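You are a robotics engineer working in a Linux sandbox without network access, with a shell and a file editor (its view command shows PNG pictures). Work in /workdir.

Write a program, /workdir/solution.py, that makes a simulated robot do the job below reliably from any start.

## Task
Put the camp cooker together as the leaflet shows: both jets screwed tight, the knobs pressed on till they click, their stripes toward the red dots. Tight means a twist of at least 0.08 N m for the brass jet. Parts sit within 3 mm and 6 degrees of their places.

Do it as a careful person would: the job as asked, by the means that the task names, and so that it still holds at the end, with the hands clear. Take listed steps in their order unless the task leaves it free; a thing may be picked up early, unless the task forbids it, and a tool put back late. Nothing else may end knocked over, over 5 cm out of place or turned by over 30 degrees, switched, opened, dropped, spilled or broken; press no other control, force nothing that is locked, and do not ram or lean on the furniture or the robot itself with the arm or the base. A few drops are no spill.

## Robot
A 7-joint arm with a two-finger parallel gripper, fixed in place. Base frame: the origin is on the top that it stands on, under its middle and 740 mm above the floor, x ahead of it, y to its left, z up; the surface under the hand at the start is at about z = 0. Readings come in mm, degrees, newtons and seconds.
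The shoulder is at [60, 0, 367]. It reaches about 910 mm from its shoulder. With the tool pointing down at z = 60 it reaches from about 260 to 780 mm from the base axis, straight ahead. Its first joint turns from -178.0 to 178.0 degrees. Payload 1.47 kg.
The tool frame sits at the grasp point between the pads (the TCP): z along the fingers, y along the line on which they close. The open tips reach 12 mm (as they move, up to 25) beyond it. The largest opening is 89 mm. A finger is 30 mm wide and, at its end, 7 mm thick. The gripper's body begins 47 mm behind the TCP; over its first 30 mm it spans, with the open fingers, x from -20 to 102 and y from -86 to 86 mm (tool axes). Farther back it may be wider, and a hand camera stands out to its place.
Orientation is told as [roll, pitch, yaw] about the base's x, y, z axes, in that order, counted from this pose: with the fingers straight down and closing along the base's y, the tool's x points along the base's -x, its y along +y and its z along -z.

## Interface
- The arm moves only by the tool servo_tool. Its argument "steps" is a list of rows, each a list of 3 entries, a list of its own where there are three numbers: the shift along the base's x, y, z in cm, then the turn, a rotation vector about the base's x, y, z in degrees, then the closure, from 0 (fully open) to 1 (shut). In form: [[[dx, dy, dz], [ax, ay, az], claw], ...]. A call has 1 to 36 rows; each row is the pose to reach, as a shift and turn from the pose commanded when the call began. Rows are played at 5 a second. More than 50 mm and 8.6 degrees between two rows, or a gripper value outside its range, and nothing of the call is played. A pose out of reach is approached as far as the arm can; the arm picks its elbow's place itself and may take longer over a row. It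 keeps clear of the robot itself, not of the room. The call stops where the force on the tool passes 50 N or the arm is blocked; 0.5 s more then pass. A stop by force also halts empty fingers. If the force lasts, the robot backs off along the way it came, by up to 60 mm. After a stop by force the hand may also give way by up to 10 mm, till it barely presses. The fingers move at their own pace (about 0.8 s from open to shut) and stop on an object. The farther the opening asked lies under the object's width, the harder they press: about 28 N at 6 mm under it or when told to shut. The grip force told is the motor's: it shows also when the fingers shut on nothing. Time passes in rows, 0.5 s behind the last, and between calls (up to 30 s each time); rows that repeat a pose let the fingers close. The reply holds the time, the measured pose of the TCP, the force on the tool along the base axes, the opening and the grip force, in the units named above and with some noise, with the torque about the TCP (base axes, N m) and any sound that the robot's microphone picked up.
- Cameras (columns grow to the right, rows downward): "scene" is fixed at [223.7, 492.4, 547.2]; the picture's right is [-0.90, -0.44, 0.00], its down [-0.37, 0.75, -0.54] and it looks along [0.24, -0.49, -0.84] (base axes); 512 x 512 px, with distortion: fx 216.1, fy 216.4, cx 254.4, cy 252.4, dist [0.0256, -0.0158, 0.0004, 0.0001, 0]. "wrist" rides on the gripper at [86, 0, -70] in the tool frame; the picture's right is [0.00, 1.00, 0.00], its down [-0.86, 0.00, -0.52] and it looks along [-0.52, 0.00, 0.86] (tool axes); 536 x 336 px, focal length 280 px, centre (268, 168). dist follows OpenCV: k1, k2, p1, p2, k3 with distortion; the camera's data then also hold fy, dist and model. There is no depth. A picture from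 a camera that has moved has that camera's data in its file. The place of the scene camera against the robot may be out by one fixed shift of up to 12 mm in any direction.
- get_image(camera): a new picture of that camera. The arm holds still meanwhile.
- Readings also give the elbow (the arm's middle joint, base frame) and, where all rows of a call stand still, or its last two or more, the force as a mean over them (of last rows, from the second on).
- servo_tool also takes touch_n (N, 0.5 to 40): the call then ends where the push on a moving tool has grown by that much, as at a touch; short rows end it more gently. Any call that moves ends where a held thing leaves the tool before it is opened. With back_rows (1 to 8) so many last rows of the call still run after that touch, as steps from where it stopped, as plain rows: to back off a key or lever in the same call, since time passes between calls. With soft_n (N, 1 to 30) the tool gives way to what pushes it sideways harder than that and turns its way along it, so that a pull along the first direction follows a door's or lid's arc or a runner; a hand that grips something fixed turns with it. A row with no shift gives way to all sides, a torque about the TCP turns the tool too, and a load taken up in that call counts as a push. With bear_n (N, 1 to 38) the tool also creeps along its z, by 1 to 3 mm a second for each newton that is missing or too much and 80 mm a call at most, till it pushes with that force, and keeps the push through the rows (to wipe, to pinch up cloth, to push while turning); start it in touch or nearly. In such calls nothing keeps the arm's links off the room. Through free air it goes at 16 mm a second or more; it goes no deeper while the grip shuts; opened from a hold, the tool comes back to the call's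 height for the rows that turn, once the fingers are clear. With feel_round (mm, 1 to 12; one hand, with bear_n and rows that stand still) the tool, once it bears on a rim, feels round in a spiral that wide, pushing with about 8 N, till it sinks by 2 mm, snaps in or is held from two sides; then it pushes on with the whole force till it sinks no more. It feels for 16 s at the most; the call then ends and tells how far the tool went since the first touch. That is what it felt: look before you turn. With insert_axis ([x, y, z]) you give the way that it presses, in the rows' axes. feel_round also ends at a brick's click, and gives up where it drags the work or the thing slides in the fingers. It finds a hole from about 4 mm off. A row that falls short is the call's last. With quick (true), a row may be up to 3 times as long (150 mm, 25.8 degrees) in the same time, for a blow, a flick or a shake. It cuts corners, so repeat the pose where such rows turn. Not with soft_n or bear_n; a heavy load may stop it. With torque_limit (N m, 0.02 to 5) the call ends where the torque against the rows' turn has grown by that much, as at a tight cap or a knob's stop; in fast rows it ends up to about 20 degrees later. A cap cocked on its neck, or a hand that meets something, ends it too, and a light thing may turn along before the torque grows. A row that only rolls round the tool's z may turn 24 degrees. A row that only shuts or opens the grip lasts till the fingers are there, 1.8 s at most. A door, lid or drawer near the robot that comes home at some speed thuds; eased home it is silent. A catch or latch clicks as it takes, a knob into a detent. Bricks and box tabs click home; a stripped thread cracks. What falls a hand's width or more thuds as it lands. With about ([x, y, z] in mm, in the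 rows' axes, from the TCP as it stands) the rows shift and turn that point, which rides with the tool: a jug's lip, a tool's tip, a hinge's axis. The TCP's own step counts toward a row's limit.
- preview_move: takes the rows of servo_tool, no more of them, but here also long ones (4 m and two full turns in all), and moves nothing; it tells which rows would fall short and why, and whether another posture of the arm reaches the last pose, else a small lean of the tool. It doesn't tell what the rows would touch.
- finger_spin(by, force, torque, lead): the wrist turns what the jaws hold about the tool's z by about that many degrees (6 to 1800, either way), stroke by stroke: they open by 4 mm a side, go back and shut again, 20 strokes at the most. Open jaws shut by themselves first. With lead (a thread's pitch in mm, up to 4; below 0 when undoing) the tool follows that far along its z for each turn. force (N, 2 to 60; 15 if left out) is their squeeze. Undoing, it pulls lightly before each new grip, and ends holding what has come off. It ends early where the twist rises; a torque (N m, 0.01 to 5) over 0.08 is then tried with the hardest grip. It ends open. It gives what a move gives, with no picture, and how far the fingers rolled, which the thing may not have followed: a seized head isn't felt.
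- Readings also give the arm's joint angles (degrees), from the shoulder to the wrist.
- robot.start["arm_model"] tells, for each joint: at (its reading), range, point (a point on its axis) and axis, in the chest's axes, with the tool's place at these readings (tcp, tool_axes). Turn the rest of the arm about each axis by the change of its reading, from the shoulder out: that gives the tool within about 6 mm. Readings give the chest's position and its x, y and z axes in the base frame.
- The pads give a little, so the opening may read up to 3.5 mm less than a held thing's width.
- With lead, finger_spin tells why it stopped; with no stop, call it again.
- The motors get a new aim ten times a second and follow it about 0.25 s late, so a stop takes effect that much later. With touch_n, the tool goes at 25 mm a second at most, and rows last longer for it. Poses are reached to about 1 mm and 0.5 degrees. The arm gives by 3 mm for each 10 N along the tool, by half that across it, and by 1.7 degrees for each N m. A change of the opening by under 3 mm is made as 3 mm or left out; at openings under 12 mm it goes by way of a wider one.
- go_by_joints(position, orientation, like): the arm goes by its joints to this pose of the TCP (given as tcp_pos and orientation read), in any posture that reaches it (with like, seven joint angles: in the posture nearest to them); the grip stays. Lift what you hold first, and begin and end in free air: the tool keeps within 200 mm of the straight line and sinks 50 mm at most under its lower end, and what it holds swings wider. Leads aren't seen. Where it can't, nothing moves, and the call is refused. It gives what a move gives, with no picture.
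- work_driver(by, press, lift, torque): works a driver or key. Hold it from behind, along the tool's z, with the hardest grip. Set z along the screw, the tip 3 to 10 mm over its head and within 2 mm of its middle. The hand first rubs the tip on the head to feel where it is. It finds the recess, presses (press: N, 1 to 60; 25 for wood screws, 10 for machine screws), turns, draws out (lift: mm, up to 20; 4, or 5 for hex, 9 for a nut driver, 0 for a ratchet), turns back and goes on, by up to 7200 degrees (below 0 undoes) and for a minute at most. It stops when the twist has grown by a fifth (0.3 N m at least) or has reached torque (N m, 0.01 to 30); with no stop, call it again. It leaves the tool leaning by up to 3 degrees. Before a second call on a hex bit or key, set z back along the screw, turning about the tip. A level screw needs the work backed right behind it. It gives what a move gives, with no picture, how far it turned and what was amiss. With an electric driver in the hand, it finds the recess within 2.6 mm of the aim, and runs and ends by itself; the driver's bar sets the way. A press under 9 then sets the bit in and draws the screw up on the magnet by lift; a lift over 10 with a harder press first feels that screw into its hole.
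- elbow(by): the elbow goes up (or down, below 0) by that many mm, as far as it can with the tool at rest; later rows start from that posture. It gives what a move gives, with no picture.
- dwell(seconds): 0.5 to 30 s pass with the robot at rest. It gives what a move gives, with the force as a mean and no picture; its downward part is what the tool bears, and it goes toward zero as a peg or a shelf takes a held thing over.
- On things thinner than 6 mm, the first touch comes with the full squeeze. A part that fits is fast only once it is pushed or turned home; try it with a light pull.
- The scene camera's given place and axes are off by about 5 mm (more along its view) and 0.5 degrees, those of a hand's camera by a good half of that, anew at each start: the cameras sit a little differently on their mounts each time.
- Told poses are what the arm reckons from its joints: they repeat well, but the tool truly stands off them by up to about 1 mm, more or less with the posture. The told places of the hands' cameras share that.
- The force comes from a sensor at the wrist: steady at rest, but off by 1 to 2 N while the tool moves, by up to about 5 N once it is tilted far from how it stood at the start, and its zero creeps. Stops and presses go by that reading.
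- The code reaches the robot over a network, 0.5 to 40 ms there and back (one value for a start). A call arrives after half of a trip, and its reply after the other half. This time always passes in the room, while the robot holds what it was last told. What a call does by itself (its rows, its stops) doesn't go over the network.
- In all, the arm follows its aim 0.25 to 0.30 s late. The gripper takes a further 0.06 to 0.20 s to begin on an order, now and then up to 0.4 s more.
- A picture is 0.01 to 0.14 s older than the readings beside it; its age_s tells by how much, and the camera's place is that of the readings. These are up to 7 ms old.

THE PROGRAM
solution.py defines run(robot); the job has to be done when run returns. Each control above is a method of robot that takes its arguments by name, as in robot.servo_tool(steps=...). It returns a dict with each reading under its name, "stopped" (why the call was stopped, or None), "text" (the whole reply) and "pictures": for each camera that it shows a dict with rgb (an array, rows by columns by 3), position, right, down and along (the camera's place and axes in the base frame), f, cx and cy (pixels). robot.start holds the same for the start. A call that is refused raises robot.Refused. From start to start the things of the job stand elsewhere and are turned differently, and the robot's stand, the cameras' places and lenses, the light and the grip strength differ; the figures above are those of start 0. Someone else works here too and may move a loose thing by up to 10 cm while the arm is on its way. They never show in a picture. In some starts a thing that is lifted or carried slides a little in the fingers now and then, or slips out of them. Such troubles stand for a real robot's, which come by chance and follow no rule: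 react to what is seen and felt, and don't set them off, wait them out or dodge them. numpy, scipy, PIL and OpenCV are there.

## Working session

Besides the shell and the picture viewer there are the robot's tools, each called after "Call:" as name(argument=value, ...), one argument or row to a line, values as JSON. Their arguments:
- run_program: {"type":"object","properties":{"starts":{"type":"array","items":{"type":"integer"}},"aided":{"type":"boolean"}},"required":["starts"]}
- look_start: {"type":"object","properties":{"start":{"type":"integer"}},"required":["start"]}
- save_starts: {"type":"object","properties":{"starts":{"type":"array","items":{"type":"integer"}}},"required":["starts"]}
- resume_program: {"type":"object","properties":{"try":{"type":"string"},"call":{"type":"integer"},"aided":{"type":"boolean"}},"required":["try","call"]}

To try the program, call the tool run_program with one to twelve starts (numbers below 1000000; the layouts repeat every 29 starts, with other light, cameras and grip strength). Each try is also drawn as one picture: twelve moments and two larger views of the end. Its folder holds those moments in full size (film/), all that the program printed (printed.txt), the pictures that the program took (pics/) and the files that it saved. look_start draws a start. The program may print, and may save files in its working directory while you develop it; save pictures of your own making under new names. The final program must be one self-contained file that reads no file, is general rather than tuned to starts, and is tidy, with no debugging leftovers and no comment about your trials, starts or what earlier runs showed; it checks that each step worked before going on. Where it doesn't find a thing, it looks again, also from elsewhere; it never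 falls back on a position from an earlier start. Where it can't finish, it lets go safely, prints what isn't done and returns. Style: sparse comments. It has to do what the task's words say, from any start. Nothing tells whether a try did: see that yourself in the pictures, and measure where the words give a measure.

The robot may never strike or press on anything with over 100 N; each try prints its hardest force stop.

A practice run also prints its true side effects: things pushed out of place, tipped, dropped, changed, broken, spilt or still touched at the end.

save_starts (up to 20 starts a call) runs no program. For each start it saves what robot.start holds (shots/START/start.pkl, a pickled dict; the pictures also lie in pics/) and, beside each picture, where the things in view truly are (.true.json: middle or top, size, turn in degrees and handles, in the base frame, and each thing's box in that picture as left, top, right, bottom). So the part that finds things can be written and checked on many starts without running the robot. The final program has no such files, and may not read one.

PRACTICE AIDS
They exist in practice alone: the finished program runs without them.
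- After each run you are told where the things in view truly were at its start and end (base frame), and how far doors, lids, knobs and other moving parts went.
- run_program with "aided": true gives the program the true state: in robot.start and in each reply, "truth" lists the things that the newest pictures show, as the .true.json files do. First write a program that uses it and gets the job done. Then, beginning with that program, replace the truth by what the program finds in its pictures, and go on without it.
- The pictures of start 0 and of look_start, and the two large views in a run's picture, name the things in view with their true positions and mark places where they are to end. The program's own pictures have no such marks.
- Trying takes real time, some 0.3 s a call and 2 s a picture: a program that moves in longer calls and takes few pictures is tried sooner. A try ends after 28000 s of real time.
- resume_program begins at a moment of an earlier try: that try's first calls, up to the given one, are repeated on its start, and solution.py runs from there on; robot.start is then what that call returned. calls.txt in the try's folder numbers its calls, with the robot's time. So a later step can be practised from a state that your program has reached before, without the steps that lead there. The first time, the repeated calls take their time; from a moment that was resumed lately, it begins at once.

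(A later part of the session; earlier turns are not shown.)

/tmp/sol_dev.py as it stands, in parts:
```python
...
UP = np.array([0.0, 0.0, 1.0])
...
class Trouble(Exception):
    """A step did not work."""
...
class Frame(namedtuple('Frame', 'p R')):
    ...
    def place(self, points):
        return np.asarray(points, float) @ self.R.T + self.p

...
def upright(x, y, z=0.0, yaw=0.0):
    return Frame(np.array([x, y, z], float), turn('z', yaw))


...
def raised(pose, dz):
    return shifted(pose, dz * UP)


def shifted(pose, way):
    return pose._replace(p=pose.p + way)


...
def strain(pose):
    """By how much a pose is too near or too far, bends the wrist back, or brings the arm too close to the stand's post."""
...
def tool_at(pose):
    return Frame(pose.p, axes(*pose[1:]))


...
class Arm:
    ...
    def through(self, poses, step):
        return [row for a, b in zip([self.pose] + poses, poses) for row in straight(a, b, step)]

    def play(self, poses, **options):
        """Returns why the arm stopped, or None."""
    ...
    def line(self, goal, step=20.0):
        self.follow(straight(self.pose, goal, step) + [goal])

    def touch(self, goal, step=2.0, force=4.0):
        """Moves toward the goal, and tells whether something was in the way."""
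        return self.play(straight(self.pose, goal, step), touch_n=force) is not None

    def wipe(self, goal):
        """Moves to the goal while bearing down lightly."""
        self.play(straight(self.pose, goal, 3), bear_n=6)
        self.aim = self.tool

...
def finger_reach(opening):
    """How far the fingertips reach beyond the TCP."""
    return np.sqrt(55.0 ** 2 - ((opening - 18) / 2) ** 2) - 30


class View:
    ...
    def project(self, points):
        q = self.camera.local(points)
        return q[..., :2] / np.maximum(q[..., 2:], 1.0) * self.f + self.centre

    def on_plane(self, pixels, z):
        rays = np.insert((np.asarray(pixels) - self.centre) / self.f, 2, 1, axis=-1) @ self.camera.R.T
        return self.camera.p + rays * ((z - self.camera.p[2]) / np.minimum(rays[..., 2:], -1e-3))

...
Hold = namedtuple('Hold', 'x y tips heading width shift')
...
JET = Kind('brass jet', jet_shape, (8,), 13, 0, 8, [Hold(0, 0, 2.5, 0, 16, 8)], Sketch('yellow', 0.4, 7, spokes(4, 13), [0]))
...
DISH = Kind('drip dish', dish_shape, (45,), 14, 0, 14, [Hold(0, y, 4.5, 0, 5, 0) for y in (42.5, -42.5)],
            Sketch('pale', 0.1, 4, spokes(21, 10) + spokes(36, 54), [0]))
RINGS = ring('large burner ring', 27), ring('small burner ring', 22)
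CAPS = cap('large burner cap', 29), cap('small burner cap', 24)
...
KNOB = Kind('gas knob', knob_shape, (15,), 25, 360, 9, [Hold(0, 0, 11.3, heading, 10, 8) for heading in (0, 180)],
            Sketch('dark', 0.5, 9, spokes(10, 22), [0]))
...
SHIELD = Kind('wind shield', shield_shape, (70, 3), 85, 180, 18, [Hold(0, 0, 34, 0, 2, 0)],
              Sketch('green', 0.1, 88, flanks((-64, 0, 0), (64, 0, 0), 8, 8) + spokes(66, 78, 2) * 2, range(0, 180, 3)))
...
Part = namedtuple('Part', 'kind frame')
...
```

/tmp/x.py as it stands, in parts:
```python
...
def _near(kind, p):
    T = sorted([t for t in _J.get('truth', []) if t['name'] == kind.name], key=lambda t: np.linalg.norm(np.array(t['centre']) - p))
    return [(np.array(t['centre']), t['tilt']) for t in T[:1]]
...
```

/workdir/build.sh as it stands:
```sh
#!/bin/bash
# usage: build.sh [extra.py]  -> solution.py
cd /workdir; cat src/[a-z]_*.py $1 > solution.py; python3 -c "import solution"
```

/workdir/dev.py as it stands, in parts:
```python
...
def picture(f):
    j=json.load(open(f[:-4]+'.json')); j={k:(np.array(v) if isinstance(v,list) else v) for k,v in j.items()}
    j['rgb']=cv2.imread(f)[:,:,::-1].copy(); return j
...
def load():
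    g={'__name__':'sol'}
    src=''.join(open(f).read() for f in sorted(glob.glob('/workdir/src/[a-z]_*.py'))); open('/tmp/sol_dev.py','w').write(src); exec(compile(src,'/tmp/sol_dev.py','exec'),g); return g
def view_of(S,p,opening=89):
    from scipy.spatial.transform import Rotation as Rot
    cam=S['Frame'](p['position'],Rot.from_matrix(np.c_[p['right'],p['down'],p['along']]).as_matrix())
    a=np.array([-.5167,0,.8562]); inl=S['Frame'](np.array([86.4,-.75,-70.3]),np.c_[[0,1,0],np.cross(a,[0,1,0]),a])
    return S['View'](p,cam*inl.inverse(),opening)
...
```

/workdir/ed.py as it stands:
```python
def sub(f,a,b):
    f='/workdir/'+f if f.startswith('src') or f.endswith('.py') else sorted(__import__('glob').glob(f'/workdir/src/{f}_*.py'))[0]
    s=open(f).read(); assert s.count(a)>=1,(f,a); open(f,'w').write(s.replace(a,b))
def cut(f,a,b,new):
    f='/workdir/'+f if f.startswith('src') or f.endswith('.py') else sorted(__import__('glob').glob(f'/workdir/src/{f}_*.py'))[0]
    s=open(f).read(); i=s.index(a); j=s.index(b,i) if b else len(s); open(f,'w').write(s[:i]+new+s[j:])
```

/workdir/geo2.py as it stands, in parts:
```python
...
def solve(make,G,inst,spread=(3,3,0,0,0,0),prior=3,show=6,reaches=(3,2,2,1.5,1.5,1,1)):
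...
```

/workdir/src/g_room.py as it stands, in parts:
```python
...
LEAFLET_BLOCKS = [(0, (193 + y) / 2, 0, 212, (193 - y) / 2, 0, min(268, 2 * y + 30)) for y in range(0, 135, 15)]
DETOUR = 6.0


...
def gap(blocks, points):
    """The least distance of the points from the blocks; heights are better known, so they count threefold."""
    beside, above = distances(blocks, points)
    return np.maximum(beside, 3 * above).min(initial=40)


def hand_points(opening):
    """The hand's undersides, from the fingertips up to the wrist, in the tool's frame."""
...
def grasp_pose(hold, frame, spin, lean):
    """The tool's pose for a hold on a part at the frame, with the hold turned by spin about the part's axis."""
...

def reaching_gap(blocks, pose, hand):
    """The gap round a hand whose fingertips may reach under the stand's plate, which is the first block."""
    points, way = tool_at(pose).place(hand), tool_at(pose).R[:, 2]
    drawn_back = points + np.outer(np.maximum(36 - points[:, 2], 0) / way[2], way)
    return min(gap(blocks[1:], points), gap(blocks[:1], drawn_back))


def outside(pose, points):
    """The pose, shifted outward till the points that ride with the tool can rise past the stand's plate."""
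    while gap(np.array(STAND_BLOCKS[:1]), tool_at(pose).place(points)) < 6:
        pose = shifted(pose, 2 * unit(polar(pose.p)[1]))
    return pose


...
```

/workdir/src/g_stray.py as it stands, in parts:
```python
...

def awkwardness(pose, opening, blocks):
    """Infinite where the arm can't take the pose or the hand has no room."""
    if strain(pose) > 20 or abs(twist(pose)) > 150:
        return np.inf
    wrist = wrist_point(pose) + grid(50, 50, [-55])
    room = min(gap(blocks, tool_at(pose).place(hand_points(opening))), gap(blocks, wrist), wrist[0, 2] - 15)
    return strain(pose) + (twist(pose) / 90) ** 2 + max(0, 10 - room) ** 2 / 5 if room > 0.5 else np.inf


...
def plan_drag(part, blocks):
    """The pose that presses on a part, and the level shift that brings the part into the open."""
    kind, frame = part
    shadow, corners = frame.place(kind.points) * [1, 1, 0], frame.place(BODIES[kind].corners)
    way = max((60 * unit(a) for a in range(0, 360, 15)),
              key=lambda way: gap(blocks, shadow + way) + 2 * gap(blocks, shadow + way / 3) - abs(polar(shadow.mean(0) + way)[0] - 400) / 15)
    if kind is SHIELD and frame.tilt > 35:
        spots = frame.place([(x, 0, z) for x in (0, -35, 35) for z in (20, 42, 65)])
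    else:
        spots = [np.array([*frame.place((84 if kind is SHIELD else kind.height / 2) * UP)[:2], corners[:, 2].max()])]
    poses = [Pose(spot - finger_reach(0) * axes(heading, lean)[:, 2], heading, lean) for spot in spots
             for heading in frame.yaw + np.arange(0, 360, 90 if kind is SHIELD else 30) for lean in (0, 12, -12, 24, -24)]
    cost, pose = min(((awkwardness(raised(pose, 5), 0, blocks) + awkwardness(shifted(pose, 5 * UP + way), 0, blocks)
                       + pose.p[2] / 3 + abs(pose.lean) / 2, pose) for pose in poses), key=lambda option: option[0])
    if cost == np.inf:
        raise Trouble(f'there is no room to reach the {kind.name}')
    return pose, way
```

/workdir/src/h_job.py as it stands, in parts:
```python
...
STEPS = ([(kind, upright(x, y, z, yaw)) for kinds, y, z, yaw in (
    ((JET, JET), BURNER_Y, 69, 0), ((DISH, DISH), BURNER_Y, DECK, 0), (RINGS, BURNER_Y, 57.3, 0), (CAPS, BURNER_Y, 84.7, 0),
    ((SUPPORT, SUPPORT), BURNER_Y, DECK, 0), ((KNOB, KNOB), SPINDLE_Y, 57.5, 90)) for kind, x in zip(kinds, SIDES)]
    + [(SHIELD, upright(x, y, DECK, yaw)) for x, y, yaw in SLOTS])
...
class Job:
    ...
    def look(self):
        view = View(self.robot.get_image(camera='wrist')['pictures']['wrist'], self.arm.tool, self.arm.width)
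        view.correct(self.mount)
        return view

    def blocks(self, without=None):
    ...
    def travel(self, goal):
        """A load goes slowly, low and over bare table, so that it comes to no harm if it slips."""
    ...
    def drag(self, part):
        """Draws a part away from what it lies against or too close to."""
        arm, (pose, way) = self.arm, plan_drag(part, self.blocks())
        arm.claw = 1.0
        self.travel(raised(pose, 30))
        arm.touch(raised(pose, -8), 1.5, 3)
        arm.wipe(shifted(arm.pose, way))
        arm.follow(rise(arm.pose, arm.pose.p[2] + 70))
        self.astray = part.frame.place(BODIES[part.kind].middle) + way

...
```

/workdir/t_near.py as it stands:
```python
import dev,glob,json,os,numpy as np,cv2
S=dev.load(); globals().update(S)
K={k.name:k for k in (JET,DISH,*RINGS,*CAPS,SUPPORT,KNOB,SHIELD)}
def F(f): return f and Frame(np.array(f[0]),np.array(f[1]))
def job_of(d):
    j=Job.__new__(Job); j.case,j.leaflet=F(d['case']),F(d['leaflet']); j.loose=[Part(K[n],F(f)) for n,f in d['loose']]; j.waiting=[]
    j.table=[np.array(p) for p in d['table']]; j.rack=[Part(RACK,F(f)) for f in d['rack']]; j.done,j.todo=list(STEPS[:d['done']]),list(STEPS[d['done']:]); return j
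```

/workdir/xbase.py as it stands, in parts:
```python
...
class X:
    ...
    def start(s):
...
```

View /workdir/v/a.png

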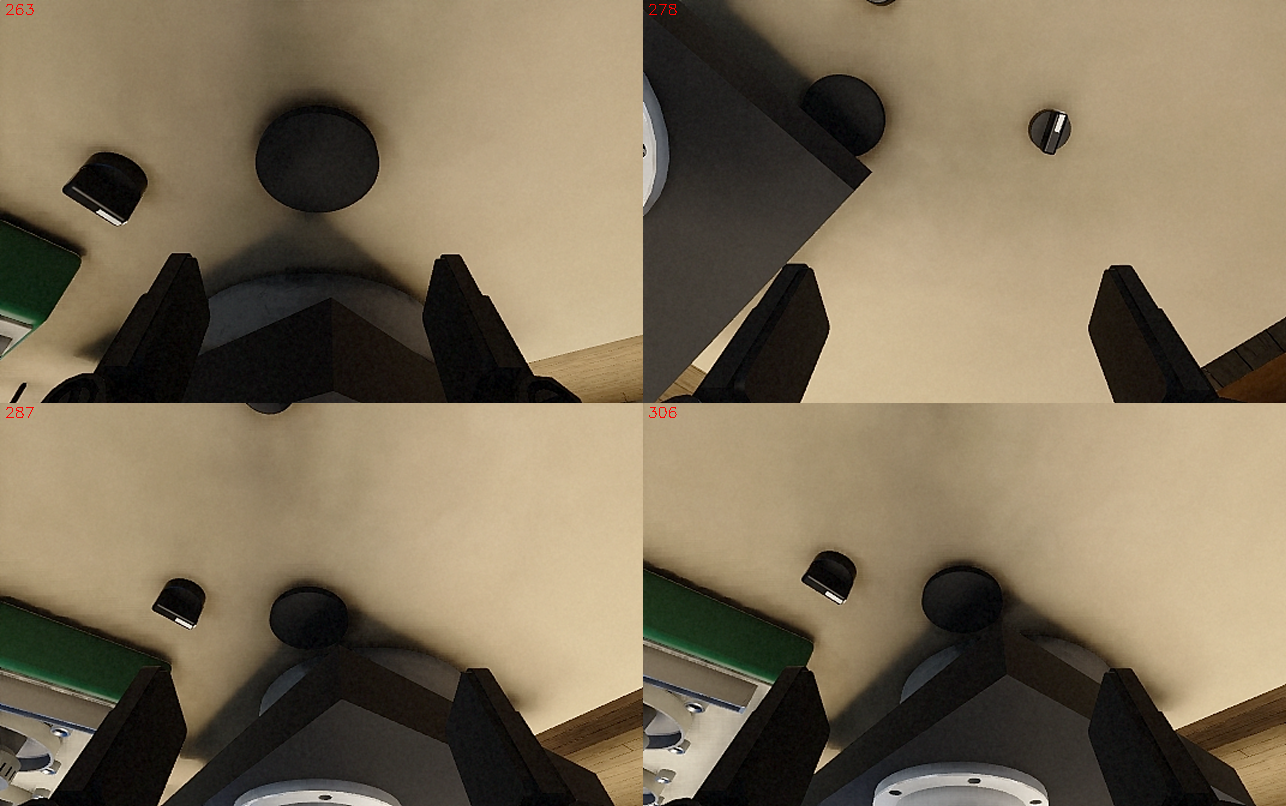

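```bash
cd /workdir && ./py <<'E'
from t_near import *
V={n:dev.view_of(S,dev.picture(f'runs/103_start152/pics/{n}_wrist.png')) for n in (263,278,287,306)}
def tri(obs):
    A=np.zeros((3,3));b=np.zeros(3)
    for n,u in obs:
        v=V[n]; d=np.append((np.array(u)/1.2-v.centre)/v.f,1)@v.camera.R.T; d/=np.linalg.norm(d); M=np.eye(3)-np.outer(d,d); A+=M;b+=M@v.camera.p
    p=np.linalg.solve(A,b); return p,[ (V[n].project(p)*1.2-u).round(1) for n,u in obs]
print(tri([(278,(228,173)),(287,(343,245)),(263,(331,298))]))
print(tri([(278,(211,189)),(287,(341,296)),(263,(333,391)),(306,(364,271))]))
for z in (0,10,20,30): print(z,V[263].on_plane(np.array([(212,291),(315,272),(420,300)])/1.2,z).round(),V[287].on_plane(np.array([(262,295),(290,254),(440,264)])/1.2,z).round())
E
python3 -c "
import pickle; s=pickle.load(open('/workdir/shots/1/start.pkl','rb')); print([j['range'] for j in s['arm_model']['joints']] if 'joints' in s['arm_model'] else s['arm_model'])"
```

```text
(array([ 135.36, -126.18,   67.73]), [array([ 0.1, -2.1]), array([-0.1, -0.1]), array([3. , 1.2])])
(array([ 137.36, -126.19,  102.44]), [array([ 1.9, -1.8]), array([2. , 1.4]), array([ 0.5, -3.2]), array([-0.3,  2.5])])
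0 [[ 115.    9.    0.]
 [  82.  -69.    0.]
 [  -2. -108.    0.]] [[106.  40.   0.]
 [117. -31.   0.]
 [ -2. -98.   0.]]
10 [[ 123.   -6.   10.]
 [  93.  -78.   10.]
 [  15. -115.   10.]] [[ 113.   26.   10.]
 [ 123.  -41.   10.]
 [  10. -106.   10.]]
20 [[ 132.  -21.   20.]
 [ 104.  -88.   20.]
 [  32. -121.   20.]] [[ 119.   11.   20.]
 [ 128.  -52.   20.]
 [  21. -113.   20.]]
30 [[ 140.  -36.   30.]
 [ 115.  -97.   30.]
 [  48. -128.   30.]] [[ 125.   -3.   30.]
 [ 134.  -62.   30.]
 [  33. -120.   30.]]
{'at': [98.61, -34.28, -86.01, 115.97, -36.47, 70.95, -152.96], 'range': [[-175.0, 175.0], [-116.0, 118.0], [-175.0, 175.0], [-3.0, 181.0], [-175.0, 175.0], [-95.0, 178.0], [-175.0, 175.0]], 'point': [[60.0, 0.0, 0.0], [60.0, 0.0, 0.0], [84.7, -163.2, 242.1], [136.0, -152.3, 244.2], [463.5, -37.1, 191.2], [463.5, -37.1, 191.2], [531.2, -2.6, 94.2]], 'axis': [[0.0, 0.0, 1.0], [-0.9887, -0.1497, 0.0], [0.0843, -0.5568, 0.8263], [-0.1922, 0.8046, 0.5618], [0.8421, 0.4292, -0.3267], [-0.4542, 0.8909, 0.0], [-0.0002, -0.0002, -1.0]], 'slides': [False, False, False, False, False, False, False], 'tcp': [531.2, -2.6, -55.6], 'tool_axes': [[-1.0, 0.0006, 0.0002], [0.0006, 1.0, -0.0002], [-0.0002, -0.0002, -1.0]]}
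```

```bash
cd /workdir && cat src/f_stray.py; cat resume.sh; cat reg.sh; cat dbg.py
```

```text
# ---------------------------------------------------------------- finding a part that fell

def no_marks(eye):
    return np.zeros((0, 10))


def underside(radius, polarity):
    return lambda eye: circle(radius, 0, 16, polarity) if eye[2] < -0.3 * np.linalg.norm(eye) else no_marks(eye)


def ring_marks(eye):
    return circle(16.2, 34 * (eye[2] > 0), 24) if abs(eye[2]) > 0.3 * np.linalg.norm(eye) else no_marks(eye)


def knob_marks(eye):
    return rectangle(7.5, 0, 6.05, 2.05, 25, [7, 2], -1) if eye[2] > 0.3 * np.linalg.norm(eye) else underside(3.3, 1)(eye)


class Body:
    """A part in any position: its convex pieces, the marks within its outline, and the tilts and spins that it may lie at."""

    def __init__(self, kind, pieces, marks, tilts, spins=(0,), outline=None):
        self.corners, self.marks, self.outline = np.vstack(pieces), marks, outline or solid(pieces)
        self.middle, self.size = kind.height / 2 * UP, np.ptp(self.corners, axis=0).max()
        self.kind, self.tilts, self.spins = kind, tilts, spins

    def shape(self, eye):
        return np.vstack([self.outline(eye), self.marks(eye)])

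    def lowest(self, frame):
        return frame.place(self.corners)[:, 2].min()

    def lies(self, tilt, step):
        """Frames at the tilt, with the part's middle over the origin and its lowest corner level with it."""
        yaws, spins = (np.arange(0, 360, step), self.spins) if tilt % 180 else (np.arange(0, self.kind.symmetry or 1, step), [0])
        turns = [turn('ZYZ', [yaw, tilt, spin]) for yaw in yaws for spin in spins]
        return [Frame(-R @ self.middle * [1, 1, 0] - (self.corners @ R[2]).min() * UP, R) for R in turns]


BODIES = {body.kind: body for body in (
    Body(JET, [drum((7.8, 0), (7.8, 10.7), (6.4, 11.9), (3, 13))], underside(3.3, 1), (0, 45, 90, 180)),
    Body(DISH, [drum((40, 0), (45.1, 14))], lambda eye: dish_shape(eye)[48:], (0, 15, 30)),
    *(Body(kind, [drum((19.5, 0), (19.5, 19)), drum((kind.half[0], 19), (kind.half[0], 34))], ring_marks, (0, 25, 80, 180))
      for kind in RINGS),
    *(Body(kind, [drum((15.3, 0), (15.3, 7)), drum((kind.half[0], 7), (kind.half[0], 13), (12, 15))], underside(15.3, 0),
           (0, 25, 160, 180)) for kind in CAPS),
    Body(SUPPORT, [box(44, 44, 0, 62)], no_marks, (0,), outline=support_shape),
    Body(KNOB, [drum((14.7, 0), (14.7, 10.4)), box(14.3, 3.7, 10.4, 25)], knob_marks, (0, 45, 90, 125, 180), (0, 90)),
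    Body(SHIELD, [np.vstack([box(70, 1, 0, 85), box(70, 3, 81, 83)])], lambda eye: rod(eye, (-70, 0, 82), (70, 0, 82), 3, 16, 0),
         (2, 18, 34, 50, 68, 88), (90,)))}


def contrast(kind, frame, views, shifts, reach):
    """How well the part's outline parts its tint from the ground, for each shift of the frame."""
    total, count = np.zeros(len(shifts)), np.zeros(len(shifts))
    for view, layers in views:
        near = np.flatnonzero(view.sees(frame.p + shifts))
        if len(near):
            camera = view.camera.p - shifts[near].mean(0)
            rows = moved(BODIES[kind].outline(frame.local(camera)), frame)
            inner, outer = (view.sample(layers, view.project(shifts[near, None] + rows[:, :3] + d * rows[:, 3:6]))
                            for d in (-min(reach, 1 if kind is SUPPORT else 9), reach))
            seen, step = inner[..., 0] * outer[..., 0], inner - outer
            merit = np.clip(step[..., 1] / kind.sketch.contrast, -1, 1)
            if kind.sketch.tint == 'pale':
                merit = np.maximum(merit, np.minimum(np.abs(step[..., 2]) / 0.2, 1) * inner[..., 3] * 0.7)
            total[near] += (merit * seen).mean(1)
            count[near] += seen.mean(1)
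    return total / np.maximum(count, 1.5)


def layered(kind, view):
    tint = tints(np.log(view.rgb + 8))
    grey = (np.abs(tint['yellow'] - np.percentile(tint['yellow'], 15)) < 0.12) & (tint['dark'] < -4.2)
    return view, np.dstack([view.free, tint[kind.sketch.tint], tint['dark'], grey]).astype(np.float32)


def grid(reach, step, heights):
    span = np.arange(-(reach // step), reach // step + 1) * step
    return np.array([(x, y, z) for x in span for y in span for z in heights], float)


def likely_places(kind, views, places, count):
    """The places, well apart, at which the part is most likely to rest."""
    body, layers, found = BODIES[kind], [layered(kind, view) for view in views], []
    lies = [lie for tilt in body.tilts for lie in body.lies(tilt, 1400 / body.size + 2)]
    merit = np.max([contrast(kind, lie, layers, places, body.size / 14 + 2) for lie in lies], axis=0)
    for _ in range(count):
        found.append(places[merit.argmax()])
        merit[np.linalg.norm(places - found[-1], axis=1) < body.size / 2 + 8] = -1
    return found


def ground(case, points):
    return DECK * np.all(np.abs(case.local(points)[..., :2]) < [172, 105], axis=-1)


def lie_of(kind, views, place, floor):
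    """How a part that rests near the place lies, as (merit, frame)."""
    body, layers, results = BODIES[kind], [layered(kind, view) for view in views], []
    step = 1.2 + body.size / 50
    shifts = place + grid(4 * step, step, np.arange(max(floor - place[2], -20), 25 if place[2] else 9, 4))
    for tilt in body.tilts:
        lies = body.lies(tilt, min(1000 / body.size, 24))
        merit = np.array([contrast(kind, lie, layers, shifts, step + 0.5) for lie in lies])
        starts = []
        for i in np.argsort(-merit.max(1)):
            if len(starts) < 4 and all(np.abs(lies[i].R - other.R).max() > 0.7 for other in starts):
                starts.append(lies[i]._replace(p=lies[i].p + shifts[merit[i].argmax()]))
        for frame in starts:
            spread = (3, 3, 3, 10, 10, 15 * bool(kind.symmetry))
            frame, share = fit(body.shape, frame, views, spread, (5, 4, 3, 2, 2, 1.5), frame._replace(p=frame.place(body.middle)))
            marks = sum((np.abs(m[1]) < 0.9).sum() - 0.4 * m[3] for m in (match(v, body.marks, frame, 1.5) for v in views))
            sunk = max(floor - body.lowest(frame) - 2, 0)
            tint = contrast(kind, frame, layers, np.zeros((1, 3)), 2)[0]
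            results.append((share + tint + np.clip(marks / 150, -0.2, 0.2) - sunk / 12, frame))
    return max(results, key=lambda result: result[0])


def stray_places(kind, point, reach, front, case, known):
    """Where a part may have come to rest: on the table, the cooker or a tall part, but not where its like is known to be."""
    places = point * [1, 1, 0] + grid(reach, 3 + BODIES[kind].size / 16, [0])
    places[:, 2] = ground(case, places)
    beside_stand = (places[:, 0] > 137) | (np.abs(places[:, 1] - 42) > 170)
    places = places[beside_stand & (polar(places.T)[0] < 850) & (front.local(places)[:, 0] > -150)]
    perches = []
    for other in known:
        apart = np.linalg.norm((places - other.frame.p)[:, :2], axis=1)
        if other.kind in (SUPPORT, SHIELD, RACK) and BODIES[kind].size > 40:
            perches += [[x, y, other.frame.p[2] + other.kind.height] for x, y, _ in places[apart < 60]]
        if any({kind, other.kind} <= alike for alike in ({kind}, {*RINGS}, {*CAPS, KNOB})):
            places = places[apart > max(min(other.kind.half), 12)]
    return np.vstack([places, *perches])


def find_stray(kind, views, point, reach, front, case, known, seat):
    """The likeliest frame, within reach of the point, of a part that is none of the known ones, as (merit, frame)."""
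    middle, places = BODIES[kind].middle, likely_places(kind, views, stray_places(kind, point, reach, front, case, known), 3)
    if np.linalg.norm((seat.p - point)[:2]) < 100:
        places.append(seat.p)
    places += [other.frame.place([0, side, RACK.height]) for other in known for side in (-22, 22)
               if kind is other.kind is SHIELD and other.frame.p[2] < DECK / 2 and np.linalg.norm((other.frame.p - point)[:2]) < 70]
    found = [lie_of(kind, views, place, ground(case, place)) for place in places]
    for other in known:
        if other.kind is kind:
            found = [(merit, frame) for merit, frame in found if np.linalg.norm(frame.place(middle) - other.frame.place(middle)) > 13
                     and not (kind is SHIELD and np.all(np.abs(other.frame.local(frame.p)) < [70, 12, 30]))]
        elif other.frame.p[2] < DECK / 2:
            found = [(merit, frame) for merit, frame in found if merit > 1.25 or np.linalg.norm((frame.place(middle) - other.frame.p)[:2]) > 18]
    return max(found, key=lambda f: f[0] - np.linalg.norm((f[1].p - point)[:2]) / 400 * (reach < 300), default=(0, None))
#!/bin/bash
# resume.sh RUN DONE [extra.py]: builds solution.py that goes on from the step DONE of RUN; prints the call number
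python3 - "$1" "$2" <<'P'
import json,sys
S=json.load(open(f'/workdir/runs/{sys.argv[1]}/snap.json')); n=min(int(k) for k,v in S.items() if v['done']==int(sys.argv[2]))
open('/tmp/r.py','w').write(open('/workdir/dbg.py').read()+'\n_restore(%r)\n_J["n"]=%d\n'%(S[str(n)],n)); print('call',n)
P
[ -n "$3" ] && cat "$3" >> /tmp/r.py
/workdir/build.sh /tmp/r.py
#!/bin/bash
cd /workdir; (cat dbg.py verdict.py; echo "_J['lines']=10")>/tmp/x.py; ./build.sh /tmp/x.py


# ======== development log (not part of the final file)
np.set_printoptions(precision=1, suppress=True, linewidth=200)
import pickle as _pk, traceback as _tb, time as _time
_J = {}
_L = []
def _log(*a): _L.append(' '.join(map(str, ('[%d #%d %.0fs]' % (_J.get('n', 0), _J.get('pic', 0), _J.get('t', 0)), *a))))
def _wrap(cls, name, after=None, before=None):
    f = getattr(cls, name) if isinstance(cls, type) else cls[name]
    def g(*a, **k):
        if before: before(*a, **k)
        r = f(*a, **k)
        if after: after(r, *a, **k)
        return r
    setattr(cls, name, g) if isinstance(cls, type) else cls.__setitem__(name, g)
class _R:
    Refused = None
    def __init__(s, r): s.r = r; s.start = r.start; s.Refused = r.Refused
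    def __getattr__(s, name):
        def call(**k):
            _J['n'] = _J.get('n', 0) + 1
            o = getattr(s.r, name)(**k); _J['t'] = o.get('t', _J.get('t', 0))
            if name == 'get_image': _J['pic'] = _J.get('pic', 0) + 1
            if 'truth' in o: _J['truth'] = o['truth']
            if 'joint angles' in o: _J['last'] = o
            st = o.get('stopped')
            so = [l for l in o['text'].split('\n') if l.startswith('stops so far')]
            if so and so != _J.get('so'): _J['so'] = so; _log('STOP FORCE', so[0][13:], name, (st or '')[:70], o['tcp_pos'], o['joint angles'], o['wrist_force'])
            if name == 'finger_spin': _log('spin', o['tcp_pos'], st and st[:60], o.get('fingers rolled'), o.get('strokes'), o['wrist_torque'], o['width'])
            elif (st and 'changed by as much' not in st and 'sank' not in st) or 'out of reach' in o['text']: _log('STOP', name, st, o['tcp_pos'], o['wrist_force'], o['joint angles'], o['text'][-150:].replace('\n', '|') if not st else '')
            if 'heard' in o: _log('heard', o['heard'], o['wrist_force'])
            return o
        return call
def _fit_log(r, shape, frame, views, spread, *a, **k):
    if _J.get('fit'):
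        d = frame.inverse() * r[0]; ax = views[0].tool.R
        _log('   ', _J['fit'], (r[0].p - frame.p) @ ax, Rotation.from_matrix(r[0].R @ frame.R.T).as_rotvec(degrees=True) @ ax, '%.2f' % r[1])
_wrap(globals(), 'fit', _fit_log)
def _tag(name):
    f = getattr(Job, name)
    def g(*a, **k):
        old = _J.get('fit'); _J['fit'] = name
        try: return f(*a, **k)
        finally: _J['fit'] = old
    setattr(Job, name, g)
for _n in ('grip', 'check_load', 'check_case', 'lean_on_wall'): _tag(_n)
def _mute(name):
    f = globals()[name]
    def g(*a, **k):
        old = _J.get('fit'); _J['fit'] = None
        try: return f(*a, **k)
        finally: _J['fit'] = old
    globals()[name] = g
_mute('find_stray'); _mute('find_parts'); _mute('find_case')
def _plan_log(p, job, kind, seat):
    if p.hold is None: return _log('NO PLAN TROUBLE', kind.name, p.part.frame.p)
    a, b = grasp_pose(p.hold, p.part.frame, p.take, p.lean), grasp_pose(p.hold, p.seat, p.leave, p.lean)
    _log(kind.name.upper(), p.part.frame.p[:2], 'cost %.0f lean %d' % (p.cost, p.lean), 'detour' * (p.seat is not seat), *['r%d b%d t%d' % (*polar(q.p), twist(q)) for q in (a, b)])
_wrap(Job, 'choose', _plan_log)
def _touch_log(r, arm, goal, *a, **k):
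    if r: _log('    touch', arm.tool.p - goal.p, arm.force, 'w', arm.width)
_wrap(Arm, 'touch', _touch_log)
_wrap(Job, 'thread', lambda r, job, pose: _log('    felt', (job.arm.tool.p - pose.p) @ turn('z', pose.heading)))
_wrap(Job, 'take', lambda r, job, plan: _log('    width', job.arm.width))
_wrap(Job, 'survey', lambda r, job: _log('SURVEY', len(job.loose), 'of', len(job.todo), job.case.p, '%.1f' % job.case.yaw, job.mount, job.leaflet and job.leaflet.p))
_wrap(Job, '__init__', lambda r, job, robot: _J.update(job=job))
def _trouble(s, *a): Exception.__init__(s, *a); _log('TROUBLE', *a)
Trouble.__init__ = _trouble
_KINDS = {k.name: k for k in (JET, DISH, *RINGS, *CAPS, SUPPORT, KNOB, SHIELD)}
_SNAP = {}
def _f(f): return f and (f.p.tolist(), f.R.tolist())
def _F(f): return f and Frame(np.array(f[0]), np.array(f[1]))
def _snap(job, *a):
    _SNAP[_J.get('n', 0)] = dict(front=job.front.yaw, mount=job.mount.tolist(), case=_f(job.case), leaflet=_f(job.leaflet), loose=[(p.kind.name, _f(p.frame)) for p in job.loose],
        table=[p.tolist() for p in job.table], rack=[_f(f.frame) for f in job.rack], done=len(job.done), claw=job.arm.claw)
_wrap(Job, 'advance', before=lambda job: job.case and job.astray is None and _snap(job))
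_tag('looks_seated')
_wrap(globals(), 'face_tint', lambda r, place, view: _log('FACE %.2f' % r, view.sees(place.place([[(x, 0, z) for x in range(-60, 61, 5)] for z in (44, 118)])).sum(1), place.local(view.camera.p)))
_wrap(Job, 'find_again', lambda r, job, part, view: _log('    again', part.frame.local(r.p), '%.1f' % (r.yaw - part.frame.yaw)))
_wrap(globals(), 'bead_offset', lambda r, place, view: _log('      bead', r, [(place.local(c), t) for c, t in _near(SHIELD, place.p)]))
def _near(kind, p):
    T = sorted([t for t in _J.get('truth', []) if t['name'] == kind.name], key=lambda t: np.linalg.norm(np.array(t['centre']) - p))
    return [(np.array(t['centre']), t['tilt']) for t in T[:1]]
_wrap(Job, 'seek', lambda r, job, kind, *a: _log('SEEK', kind.name, '%.2f' % r[0], *([r[1].place(BODIES[kind].middle), 'tilt %.0f' % r[1].tilt, _near(kind, r[1].p)] if r[1] else [])))
_wrap(globals(), 'plan_regrip', lambda r, *a: _log('REGRIP cost %.0f' % r.cost, *([r.pose.p, 'tw %.0f' % twist(r.pose), r.pose.lean, '->', r.lean, '%.0f' % r.twist] if r.pose else [])))
_wrap(globals(), 'plan_rest', lambda r, *a: _log('  rest', r and (r.p, round(twist(r)))))
_wrap(Job, 'drag', before=lambda *a: _log('DRAG'))
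_wrap(Job, 'take_by_edges', before=lambda job, f, pose, side: _log('EDGES', side, '%.0f' % twist(pose)))
_wrap(Job, 'lean_on_wall', lambda r, job: _log('LEANS'))
_wrap(Job, 'seat_leaning', before=lambda job, f, *s: _log('LEANS take', job.case.local(f.p)))
def _restore(d):
    survey = Job.survey
    def first(job):
        Job.survey = survey; job.lost = False; job.front = facing(d.get('front', 0))
        job.mount, job.case, job.leaflet = np.r_[d['mount'], 0, 0, 0][:9], _F(d['case']), _F(d['leaflet'])
        job.loose = [Part(_KINDS[n], _F(f)) for n, f in d['loose']]; job.table = [np.array(p) for p in d['table']] + list(job.leaflet.place([(-200, 60, 0), (200, 60, 0)])); job.rack = [Part(RACK, _F(f)) for f in d['rack']]
        job.done, job.todo, job.arm.claw = list(STEPS[:d['done']]), list(STEPS[d['done']:]), d['claw']
    Job.survey = first
_run = run
def run(robot):
    t0 = _time.process_time()
    try: _run(_R(robot))
    except Exception: print(_tb.format_exc()[-600:])
    __import__('json').dump(_SNAP, open('snap.json', 'w'))
    open('log.txt', 'w').write('\n'.join(_L))
    print('\n'.join([l[:110] for l in _L if any(w in l for w in ('TROUBLE', 'FORCE', 'SURVEY', 'detour', 'SEEK', 'REGRIP', 'DRAG', 'EDGES', 'LEANS'))][:_J.get('lines', 18)]))
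    print('END', _J['t'], 'todo', [k.name for k, _ in _J['job'].todo])
    _log('END cpu %.0f' % (_time.process_time() - t0))
_wrap(Arm, 'set_elbow', lambda r, arm, aside: aside > 5 and _log('      elbow %.0f b %.0f' % (aside, polar(arm.tool.p)[1]), _J['j0'], '->', arm.joints), before=lambda arm, aside: _J.update(j0=arm.joints[:3]))
_wrap(globals(), 'bead_shift', lambda r, f, view: _log('    shift %.1f' % r, [f.local(c) for c, t in _near(SHIELD, f.p)]))
_wrap(Job, 'topple', before=lambda job, f, pose, way: _log('LEANS topple', job.case.local(pose.p), way @ job.case.R))
_wrap(Job, 'regrip', before=lambda job, plan: _log('LEANS regrip', plan.part.frame.p, plan.lean))
```

```bash
cd /workdir && ./py <<'E'
from ed import *
sub('src/g_room.py','''def reaching_gap(blocks, pose, hand):
    """The gap round a hand whose fingertips may reach under the stand's plate, which is the first block."""
    points, way = tool_at(pose).place(hand), tool_at(pose).R[:, 2]
    drawn_back = points + np.outer(np.maximum(36 - points[:, 2], 0) / way[2], way)
''','''def reaching_gap(blocks, pose, hand, lift):
    """The gap round a hand whose fingertips may reach under the stand's plate, which is the first block, and lift there."""
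    points, way = tool_at(pose).place(hand), tool_at(pose).R[:, 2]
    drawn_back = points + np.outer(np.maximum(UNDER_PLATE - lift - points[:, 2], 0) / way[2], way)
''')
sub('src/g_room.py','reaching_gap(blocks, pose, hand)\n','reaching_gap(blocks, pose, hand, 30)\n')
sub('src/g_room.py','DETOUR = 6.0\n','UNDER_PLATE, DETOUR = 66.0, 6.0\n')
sub('src/g_stray.py','def awkwardness(pose, opening, blocks):','def awkwardness(pose, opening, blocks, lift=100):')
sub('src/g_stray.py','min(gap(blocks, tool_at(pose).place(hand_points(opening))), gap','min(reaching_gap(blocks, pose, hand_points(opening), lift), gap')
cut('src/g_stray.py',"    if kind is SHIELD and frame.tilt > 35:\n        spots",None,'''    if kind is SHIELD and frame.tilt > 35:
        spots = [(0, frame.place([x, 0, z])) for x in (0, -35, 35) for z in (20, 42, 65)]
    else:
        top = np.array([*frame.place((84 if kind is SHIELD else kind.height / 2) * UP)[:2], corners[:, 2].max()])
        spots = [(80 * share ** 2, top + share * min(kind.half) * way / 60) for share in (0, 0.4, 0.6, 0.8)]
    best = np.inf, None
    for lean in (0, 12, -12, 24, -24, 36):
        for cost, spot in spots:
            for spin in range(0, 360, 90 if kind is SHIELD else 15):
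                pose = grasp_pose(Hold(0, 0, 0, 0, 0, 12), upright(*spot, frame.yaw), spin, lean)
                total = cost + spot[2] / 3 + abs(lean) / 2
                if total < best[0]:
                    total += sum(awkwardness(shifted(pose, 5 * UP + t * way), 0, blocks, 0) for t in (0, 1))
                    best = min(best, (total, pose), key=lambda option: option[0])
    if best[1] is None:
        raise Trouble(f'there is no room to reach the {kind.name}')
    return best[1], way
''')
sub('h','''        arm.claw = 1.0
        self.travel(raised(pose, 30))
        arm.touch(raised(pose, -8), 1.5, 3)
        arm.wipe(shifted(arm.pose, way))
''','''        arm.claw, clear = 1.0, outside(raised(pose, 5), hand_points(0))
        self.travel(raised(clear, 25))
        arm.play(arm.through([clear, raised(pose, 5), raised(pose, -8)], 1.5), touch_n=3)
        arm.wipe(shifted(arm.pose, way))
        arm.line(outside(raised(arm.pose, 5), hand_points(0)), 8)
''')
E
./py <<'E'
from t_near import *
import time
j=Job.__new__(Job); j.case=upright(295,198,0,-88); j.leaflet=None; j.waiting=[]; j.rack=[]; j.done,j.todo=list(STEPS[:6]),list(STEPS[6:])
j.loose=[Part(KNOB,upright(232,-202)),Part(KNOB,upright(215,-49)),Part(CAPS[1],upright(376,-77))]
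for kind in (CAPS[0],CAPS[1],JET,RINGS[0],KNOB,DISH):
  for p in ((132,-89),(142,-89),(125,-89),(40,-135),(40,-120)):
    t=time.time()
    try:
        pose,way=plan_drag(Part(kind,upright(*p)),j.blocks()); c=tool_at(pose).place([15*np.sign(pose.lean),0,finger_reach(0)])
        print(kind.name,p,'head',pose.heading,'lean',pose.lean,'way',way[:2].round(),'contact',(c-[*p,0]).round(),'strain %.0f room %.1f'%(strain(pose),reaching_gap(j.blocks(),raised(pose,5),hand_points(0),0)),'%.1fs'%(time.time()-t))
    except Trouble as e: print(kind.name,p,'none','%.1fs'%(time.time()-t))
E
```

```text
large burner cap (132, -89) head 0.0 lean 36 way [ 58. -16.] contact [10. -3. 15.] strain 0 room 1.4 0.6s
large burner cap (142, -89) head 0.0 lean 36 way [ 52. -30.] contact [ 9. -6. 15.] strain 0 room 10.3 0.5s
large burner cap (125, -89) head 0.0 lean 36 way [ 58. -16.] contact [21. -6. 15.] strain 0 room 5.6 0.6s
large burner cap (40, -135) head 270.0 lean 24 way [ -0. -60.] contact [  0. -12.  15.] strain 0 room 4.5 0.7s
large burner cap (40, -120) head 270.0 lean 36 way [ -0. -60.] contact [  0. -16.  15.] strain 0 room 2.6 0.8s
small burner cap (132, -89) head 0.0 lean 36 way [ 58. -16.] contact [13. -4. 15.] strain 0 room 4.1 0.8s
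small burner cap (142, -89) head 0.0 lean 36 way [ 52. -30.] contact [ 7. -5. 15.] strain 0 room 8.6 0.5s
small burner cap (125, -89) head 0.0 lean 36 way [ 58. -16.] contact [17. -5. 15.] strain 0 room 1.8 0.6s
small burner cap (40, -135) head 270.0 lean 36 way [ -0. -60.] contact [ 0. -9. 15.] strain 0 room 9.8 0.8s
small burner cap (40, -120) head 270.0 lean 36 way [ -0. -60.] contact [  0. -18.  15.] strain 0 room 4.4 0.9s
brass jet (132, -89) none 0.8s
brass jet (142, -89) head 0.0 lean 36 way [ 52. -30.] contact [-1.  0. 13.] strain 0 room 1.7 0.7s
brass jet (125, -89) none 0.7s
brass jet (40, -135) head 270.0 lean 36 way [ -0. -60.] contact [ 0.  1. 13.] strain 0 room 1.7 0.7s
brass jet (40, -120) none 0.7s
large burner ring (132, -89) none 0.8s
large burner ring (142, -89) head 0.0 lean 24 way [ 52. -30.] contact [ 19. -11.  34.] strain 0 room 3.2 0.9s
large burner ring (125, -89) none 0.5s
large burner ring (40, -135) head 270.0 lean 36 way [ -0. -60.] contact [  0. -15.  34.] strain 0 room 2.6 0.7s
large burner ring (40, -120) none 0.8s
gas knob (132, -89) none 0.7s
gas knob (142, -89) head 0.0 lean 36 way [ 52. -30.] contact [ 7. -4. 25.] strain 0 room 0.8 0.7s
gas knob (125, -89) none 0.7s
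gas knob (40, -135) head 270.0 lean 36 way [ -0. -60.] contact [ 0. -8. 25.] strain 0 room 2.0 1.0s
gas knob (40, -120) none 0.8s
drip dish (132, -89) head 0.0 lean 36 way [ 58. -16.] contact [16. -5. 14.] strain 0 room 8.4 0.6s
drip dish (142, -89) head 0.0 lean 24 way [ 52. -30.] contact [16. -9. 14.] strain 0 room 9.0 0.6s
drip dish (125, -89) head 0.0 lean 36 way [ 58. -16.] contact [16. -5. 14.] strain 0 room 1.4 0.5s
drip dish (40, -135) head 270.0 lean 24 way [ -0. -60.] contact [  0. -18.  14.] strain 0 room 11.4 0.6s
drip dish (40, -120) head 270.0 lean 36 way [ -0. -60.] contact [  0. -17.  14.] strain 0 room 4.0 0.7s
```

```bash
cd /workdir && paste <(grep get_image runs/103_start152/calls.txt | cut -d' ' -f1,2) <(ls runs/103_start152/pics | grep wrist.png | tail -n +2) | sed -n 35,45p; sed -n 238,262p runs/103_start152/calls.txt | tr '\n' ';'; cat verdict.py | head -30
```

```text
220 539.7	249_wrist.png
226 548.8	255_wrist.png
234 560.9	263_wrist.png
248 581.1	278_wrist.png
253 588.8	283_wrist.png
257 593.6	287_wrist.png
264 602.8	295_wrist.png
266 607.4	297_wrist.png
271 614.9	302_wrist.png
275 619.7	306_wrist.png
282 628.9	313_wrist.png
238 567.5 s servo_tool;239 568.7 s servo_tool;240 570.0 s servo_tool;241 572.0 s servo_tool;242 575.2 s servo_tool;243 576.2 s go_by_joints;244 577.0 s servo_tool;245 579.4 s servo_tool;246 580.3 s go_by_joints;247 581.1 s servo_tool;248 581.1 s get_image;249 584.4 s servo_tool;250 586.7 s servo_tool;251 588.0 s go_by_joints;252 588.7 s servo_tool;253 588.8 s get_image;254 591.8 s servo_tool;255 592.8 s go_by_joints;256 593.5 s servo_tool;257 593.6 s get_image;258 596.5 s servo_tool;259 597.4 s go_by_joints;260 598.2 s servo_tool;261 601.0 s servo_tool;262 602.0 s go_by_joints;_MID = {JET: 76, DISH: 62, RINGS[0]: 74, RINGS[1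]: 74, CAPS[0]: 93, CAPS[1]: 93, SUPPORT: 86, KNOB: 70, SHIELD: 97.7}
_run2 = _run
def _run(robot):
    _run2(robot)
    job = _J['job']
    if "truth" not in robot.start or job.case is None: return
    n, T = len(_L), []
    for k in (0, 1):
        job.arm.hop(eased(Pose(job.case.p + 330 * UP - 60 * unit(polar(job.case.p)[1]) + 90 * (2 * k - 1) * job.case.R[:, 0], polar(job.case.p)[1], -10)))
        job.look(); T += _J['truth']
    out = []
    def near(kind, p): return min([t for t in T if t['name'] == kind.name], key=lambda t: np.linalg.norm(t['centre'] - p), default=None)
    pairs = [(np.array([*s.p[:2], _MID[k]]), near(k, job.case.place([*s.p[:2], _MID[k]]))) for k, s in STEPS[2:12]]
    pairs = [(a, np.array(t['centre'], float)) for a, t in pairs if t and np.linalg.norm(t['centre'] - job.case.place(a)) < 9]
    if len(pairs) > 3:
        x = least_squares(lambda x: np.concatenate([(upright(x[0], x[1], 0, x[2]).place(a) - b)[:2] for a, b in pairs]), [*job.case.p[:2], job.case.yaw], loss='soft_l1').x
        job.case = upright(x[0], x[1], 0, x[2])
    for i, (kind, seat) in enumerate(STEPS):
        p = job.case.place([*seat.p[:2], _MID[kind]])
        c = sorted([t for t in T if t['name'] == kind.name], key=lambda t: np.linalg.norm(t['centre'] - p))
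        if not c or kind is JET and np.linalg.norm(c[0]['centre'] - p) > 50:
            out += ['%d unseen' % i] * (kind not in (JET, *RINGS)); continue
        e = (c[0]['centre'] - p) @ job.case.R; yaw = wrap(c[0]["yaw"] - job.case.yaw - seat.yaw * (kind is not KNOB), kind.symmetry or 1)
        if np.linalg.norm(e[:2]) > 2.6 or abs(e[2]) > 1.4 or c[0]['tilt'] > 4 or abs(yaw) > 3.5:
            out.append('%d %s %s tilt %d yaw %.0f' % (i, kind.name, e, c[0]['tilt'], yaw))
    print('tilts', [t['tilt'] for t in {tuple(t['centre']): t for t in T if t['name'] == SHIELD.name}.values()])
    print('VERDICT', '; '.join(out) or 'all right')
```

```bash
cd /workdir && cat > xplate.py <<'E'

_survey0 = Job.survey
def _first(job):
    Job.survey = _survey0
    job.done, job.todo = list(STEPS[:6]), list(STEPS[6:])
    job.arm.claw = 1 - job.arm.width / 89
    job.look(); print('at resume', job.arm.tool.p, job.arm.width, _near(CAPS[0], job.arm.tool.p))
    _survey0(job)
    job.loose, job.astray = [p for p in job.loose if p.kind is not CAPS[0]], np.array([159.0, -139, 0])
Job.survey = _first
_adv = Job.advance
def _until(job):
    if len(job.done) >= 7: raise KeyboardInterrupt
    _adv(job)
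Job.advance = _until
_run3 = _run
def _run(robot):
    with suppress(KeyboardInterrupt): _run3(robot)
E
cat dbg.py xplate.py > /tmp/x.py && ./build.sh /tmp/x.py
```

```text
(no output)
```

Call:
resume_program(
  try="103_start152",
  call=235,
  aided=true,
)

```text
start 152: the program ran to its end; ended at 1545 s after 642 calls; force stops 0; side effects: none; picture: runs/104_start152/film.png
truly, at the start (base frame, mm): cooker case middle [295.0, 206.0, 39.0], turned 92.0 degrees; drip dish middle [123.0, 615.0, 7.0], turned -114.0 degrees; large burner ring middle [425.0, -231.0, 17.0], turned 164.0 degrees; large burner cap middle [159.0, -139.0, 8.0], turned 10.0 degrees; pan support middle [74.0, 337.0, 31.0], turned 122.0 degrees; drip dish middle [477.0, -88.0, 7.0], turned 84.0 degrees; small burner ring middle [295.0, -46.0, 17.0], turned 114.0 degrees; small burner cap middle [376.0, -77.0, 8.0], turned 41.0 degrees; pan support middle [537.0, -252.0, 31.0], turned 178.0 degrees; wind shield middle [242.0, 502.0, 49.0], turned -80.0 degrees; wind shield middle [284.0, 509.0, 49.0], turned -80.0 degrees; wind shield middle [325.0, 517.0, 49.0], turned -80.0 degrees; wind shield middle [366.0, 524.0, 49.0], turned -80.0 degrees; gas knob middle [232.0, -202.0, 13.0], turned -59.0 degrees; gas knob middle [215.0, -49.0, 13.0], turned 84.0 degrees; shield rack middle [303.0, 513.0, 13.0], turned -80.0 degrees
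truly, at the end (base frame, mm): cooker case middle [295.0, 206.0, 39.0], turned 92.0 degrees; drip dish middle [286.0, 118.0, 62.0], turned 178.0 degrees; large burner ring middle [286.0, 118.0, 74.0], turned -135.0 degrees; large burner cap middle [86.0, -177.0, 8.0], turned 8.0 degrees; pan support middle [74.0, 337.0, 31.0], turned 122.0 degrees; drip dish middle [281.0, 278.0, 62.0], turned 154.0 degrees; small burner ring middle [281.0, 278.0, 74.0], turned 176.0 degrees; small burner cap middle [376.0, -77.0, 8.0], turned 41.0 degrees; pan support middle [537.0, -252.0, 31.0], turned 178.0 degrees; wind shield middle [242.0, 502.0, 49.0], turned -80.0 degrees; wind shield middle [284.0, 509.0, 49.0], turned -80.0 degrees; wind shield middle [325.0, 517.0, 49.0], turned -80.0 degrees; wind shield middle [366.0, 524.0, 49.0], turned -80.0 degrees; brass jet middle [281.0, 278.0, 76.0], turned -39.0 degrees; gas knob middle [232.0, -202.0, 13.0], turned -59.0 degrees; gas knob middle [215.0, -49.0, 13.0], turned 84.0 degrees
at resume [ 157.2 -138.7   46.6] 75.7 [(array([ 159., -139.,    8.]), 0)]
Trying again: the large burner cap was not gripped
Trying again: out of reach
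Trying again: out of reach
Trying again: out of reach
Trying again: out of reach
Trying again: out of reach
Trying again: out of reach
Trying again: out of reach
Trying again: out of reach
Trying again: out of reach
Trying again: out of reach
Trying again: out of reach
Trying again: out of reach
Trying again: out of reach
Trying again: out of reach
Trying again: out of reach
Not done: large burner cap, small burner cap, pan support, pan support, gas knob, gas knob, wind shield, wind shield, wind shield, wind shield (out of reach)
[55 #15 638s] SURVEY 10 of 10 [292.1 198.9   0. ] 91.4 [ 2.5  0.7  4.4  0.2  0.1 -0.4  0.  -0.1  0.3] [482. 22
[78 #19 682s] SEEK large burner cap 2.00 [ 158.9 -139.7    8.5] tilt 1 [(array([ 159., -139.,    8.]), 0)]
[87 #20 702s] TROUBLE the large burner cap was not gripped
[120 #26 754s] TROUBLE out of reach
[155 #32 808s] TROUBLE out of reach
[189 #38 860s] TROUBLE out of reach
[224 #44 914s] TROUBLE out of reach
[259 #50 967s] TROUBLE out of reach
[294 #56 1021s] TROUBLE out of reach
[328 #62 1072s] TROUBLE out of reach
[363 #68 1124s] TROUBLE out of reach
[398 #74 1176s] TROUBLE out of reach
[432 #80 1226s] TROUBLE out of reach
[466 #86 1277s] TROUBLE out of reach
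[500 #92 1329s] TROUBLE out of reach
[535 #98 1381s] TROUBLE out of reach
[570 #104 1435s] TROUBLE out of reach
[603 #110 1486s] TROUBLE out of reach
END 1544.5 todo ['large burner cap', 'small burner cap', 'pan support', 'pan support', 'gas knob', 'gas knob', 'wind shield', 'wind shield', 'wind shield', 'wind shield']
```

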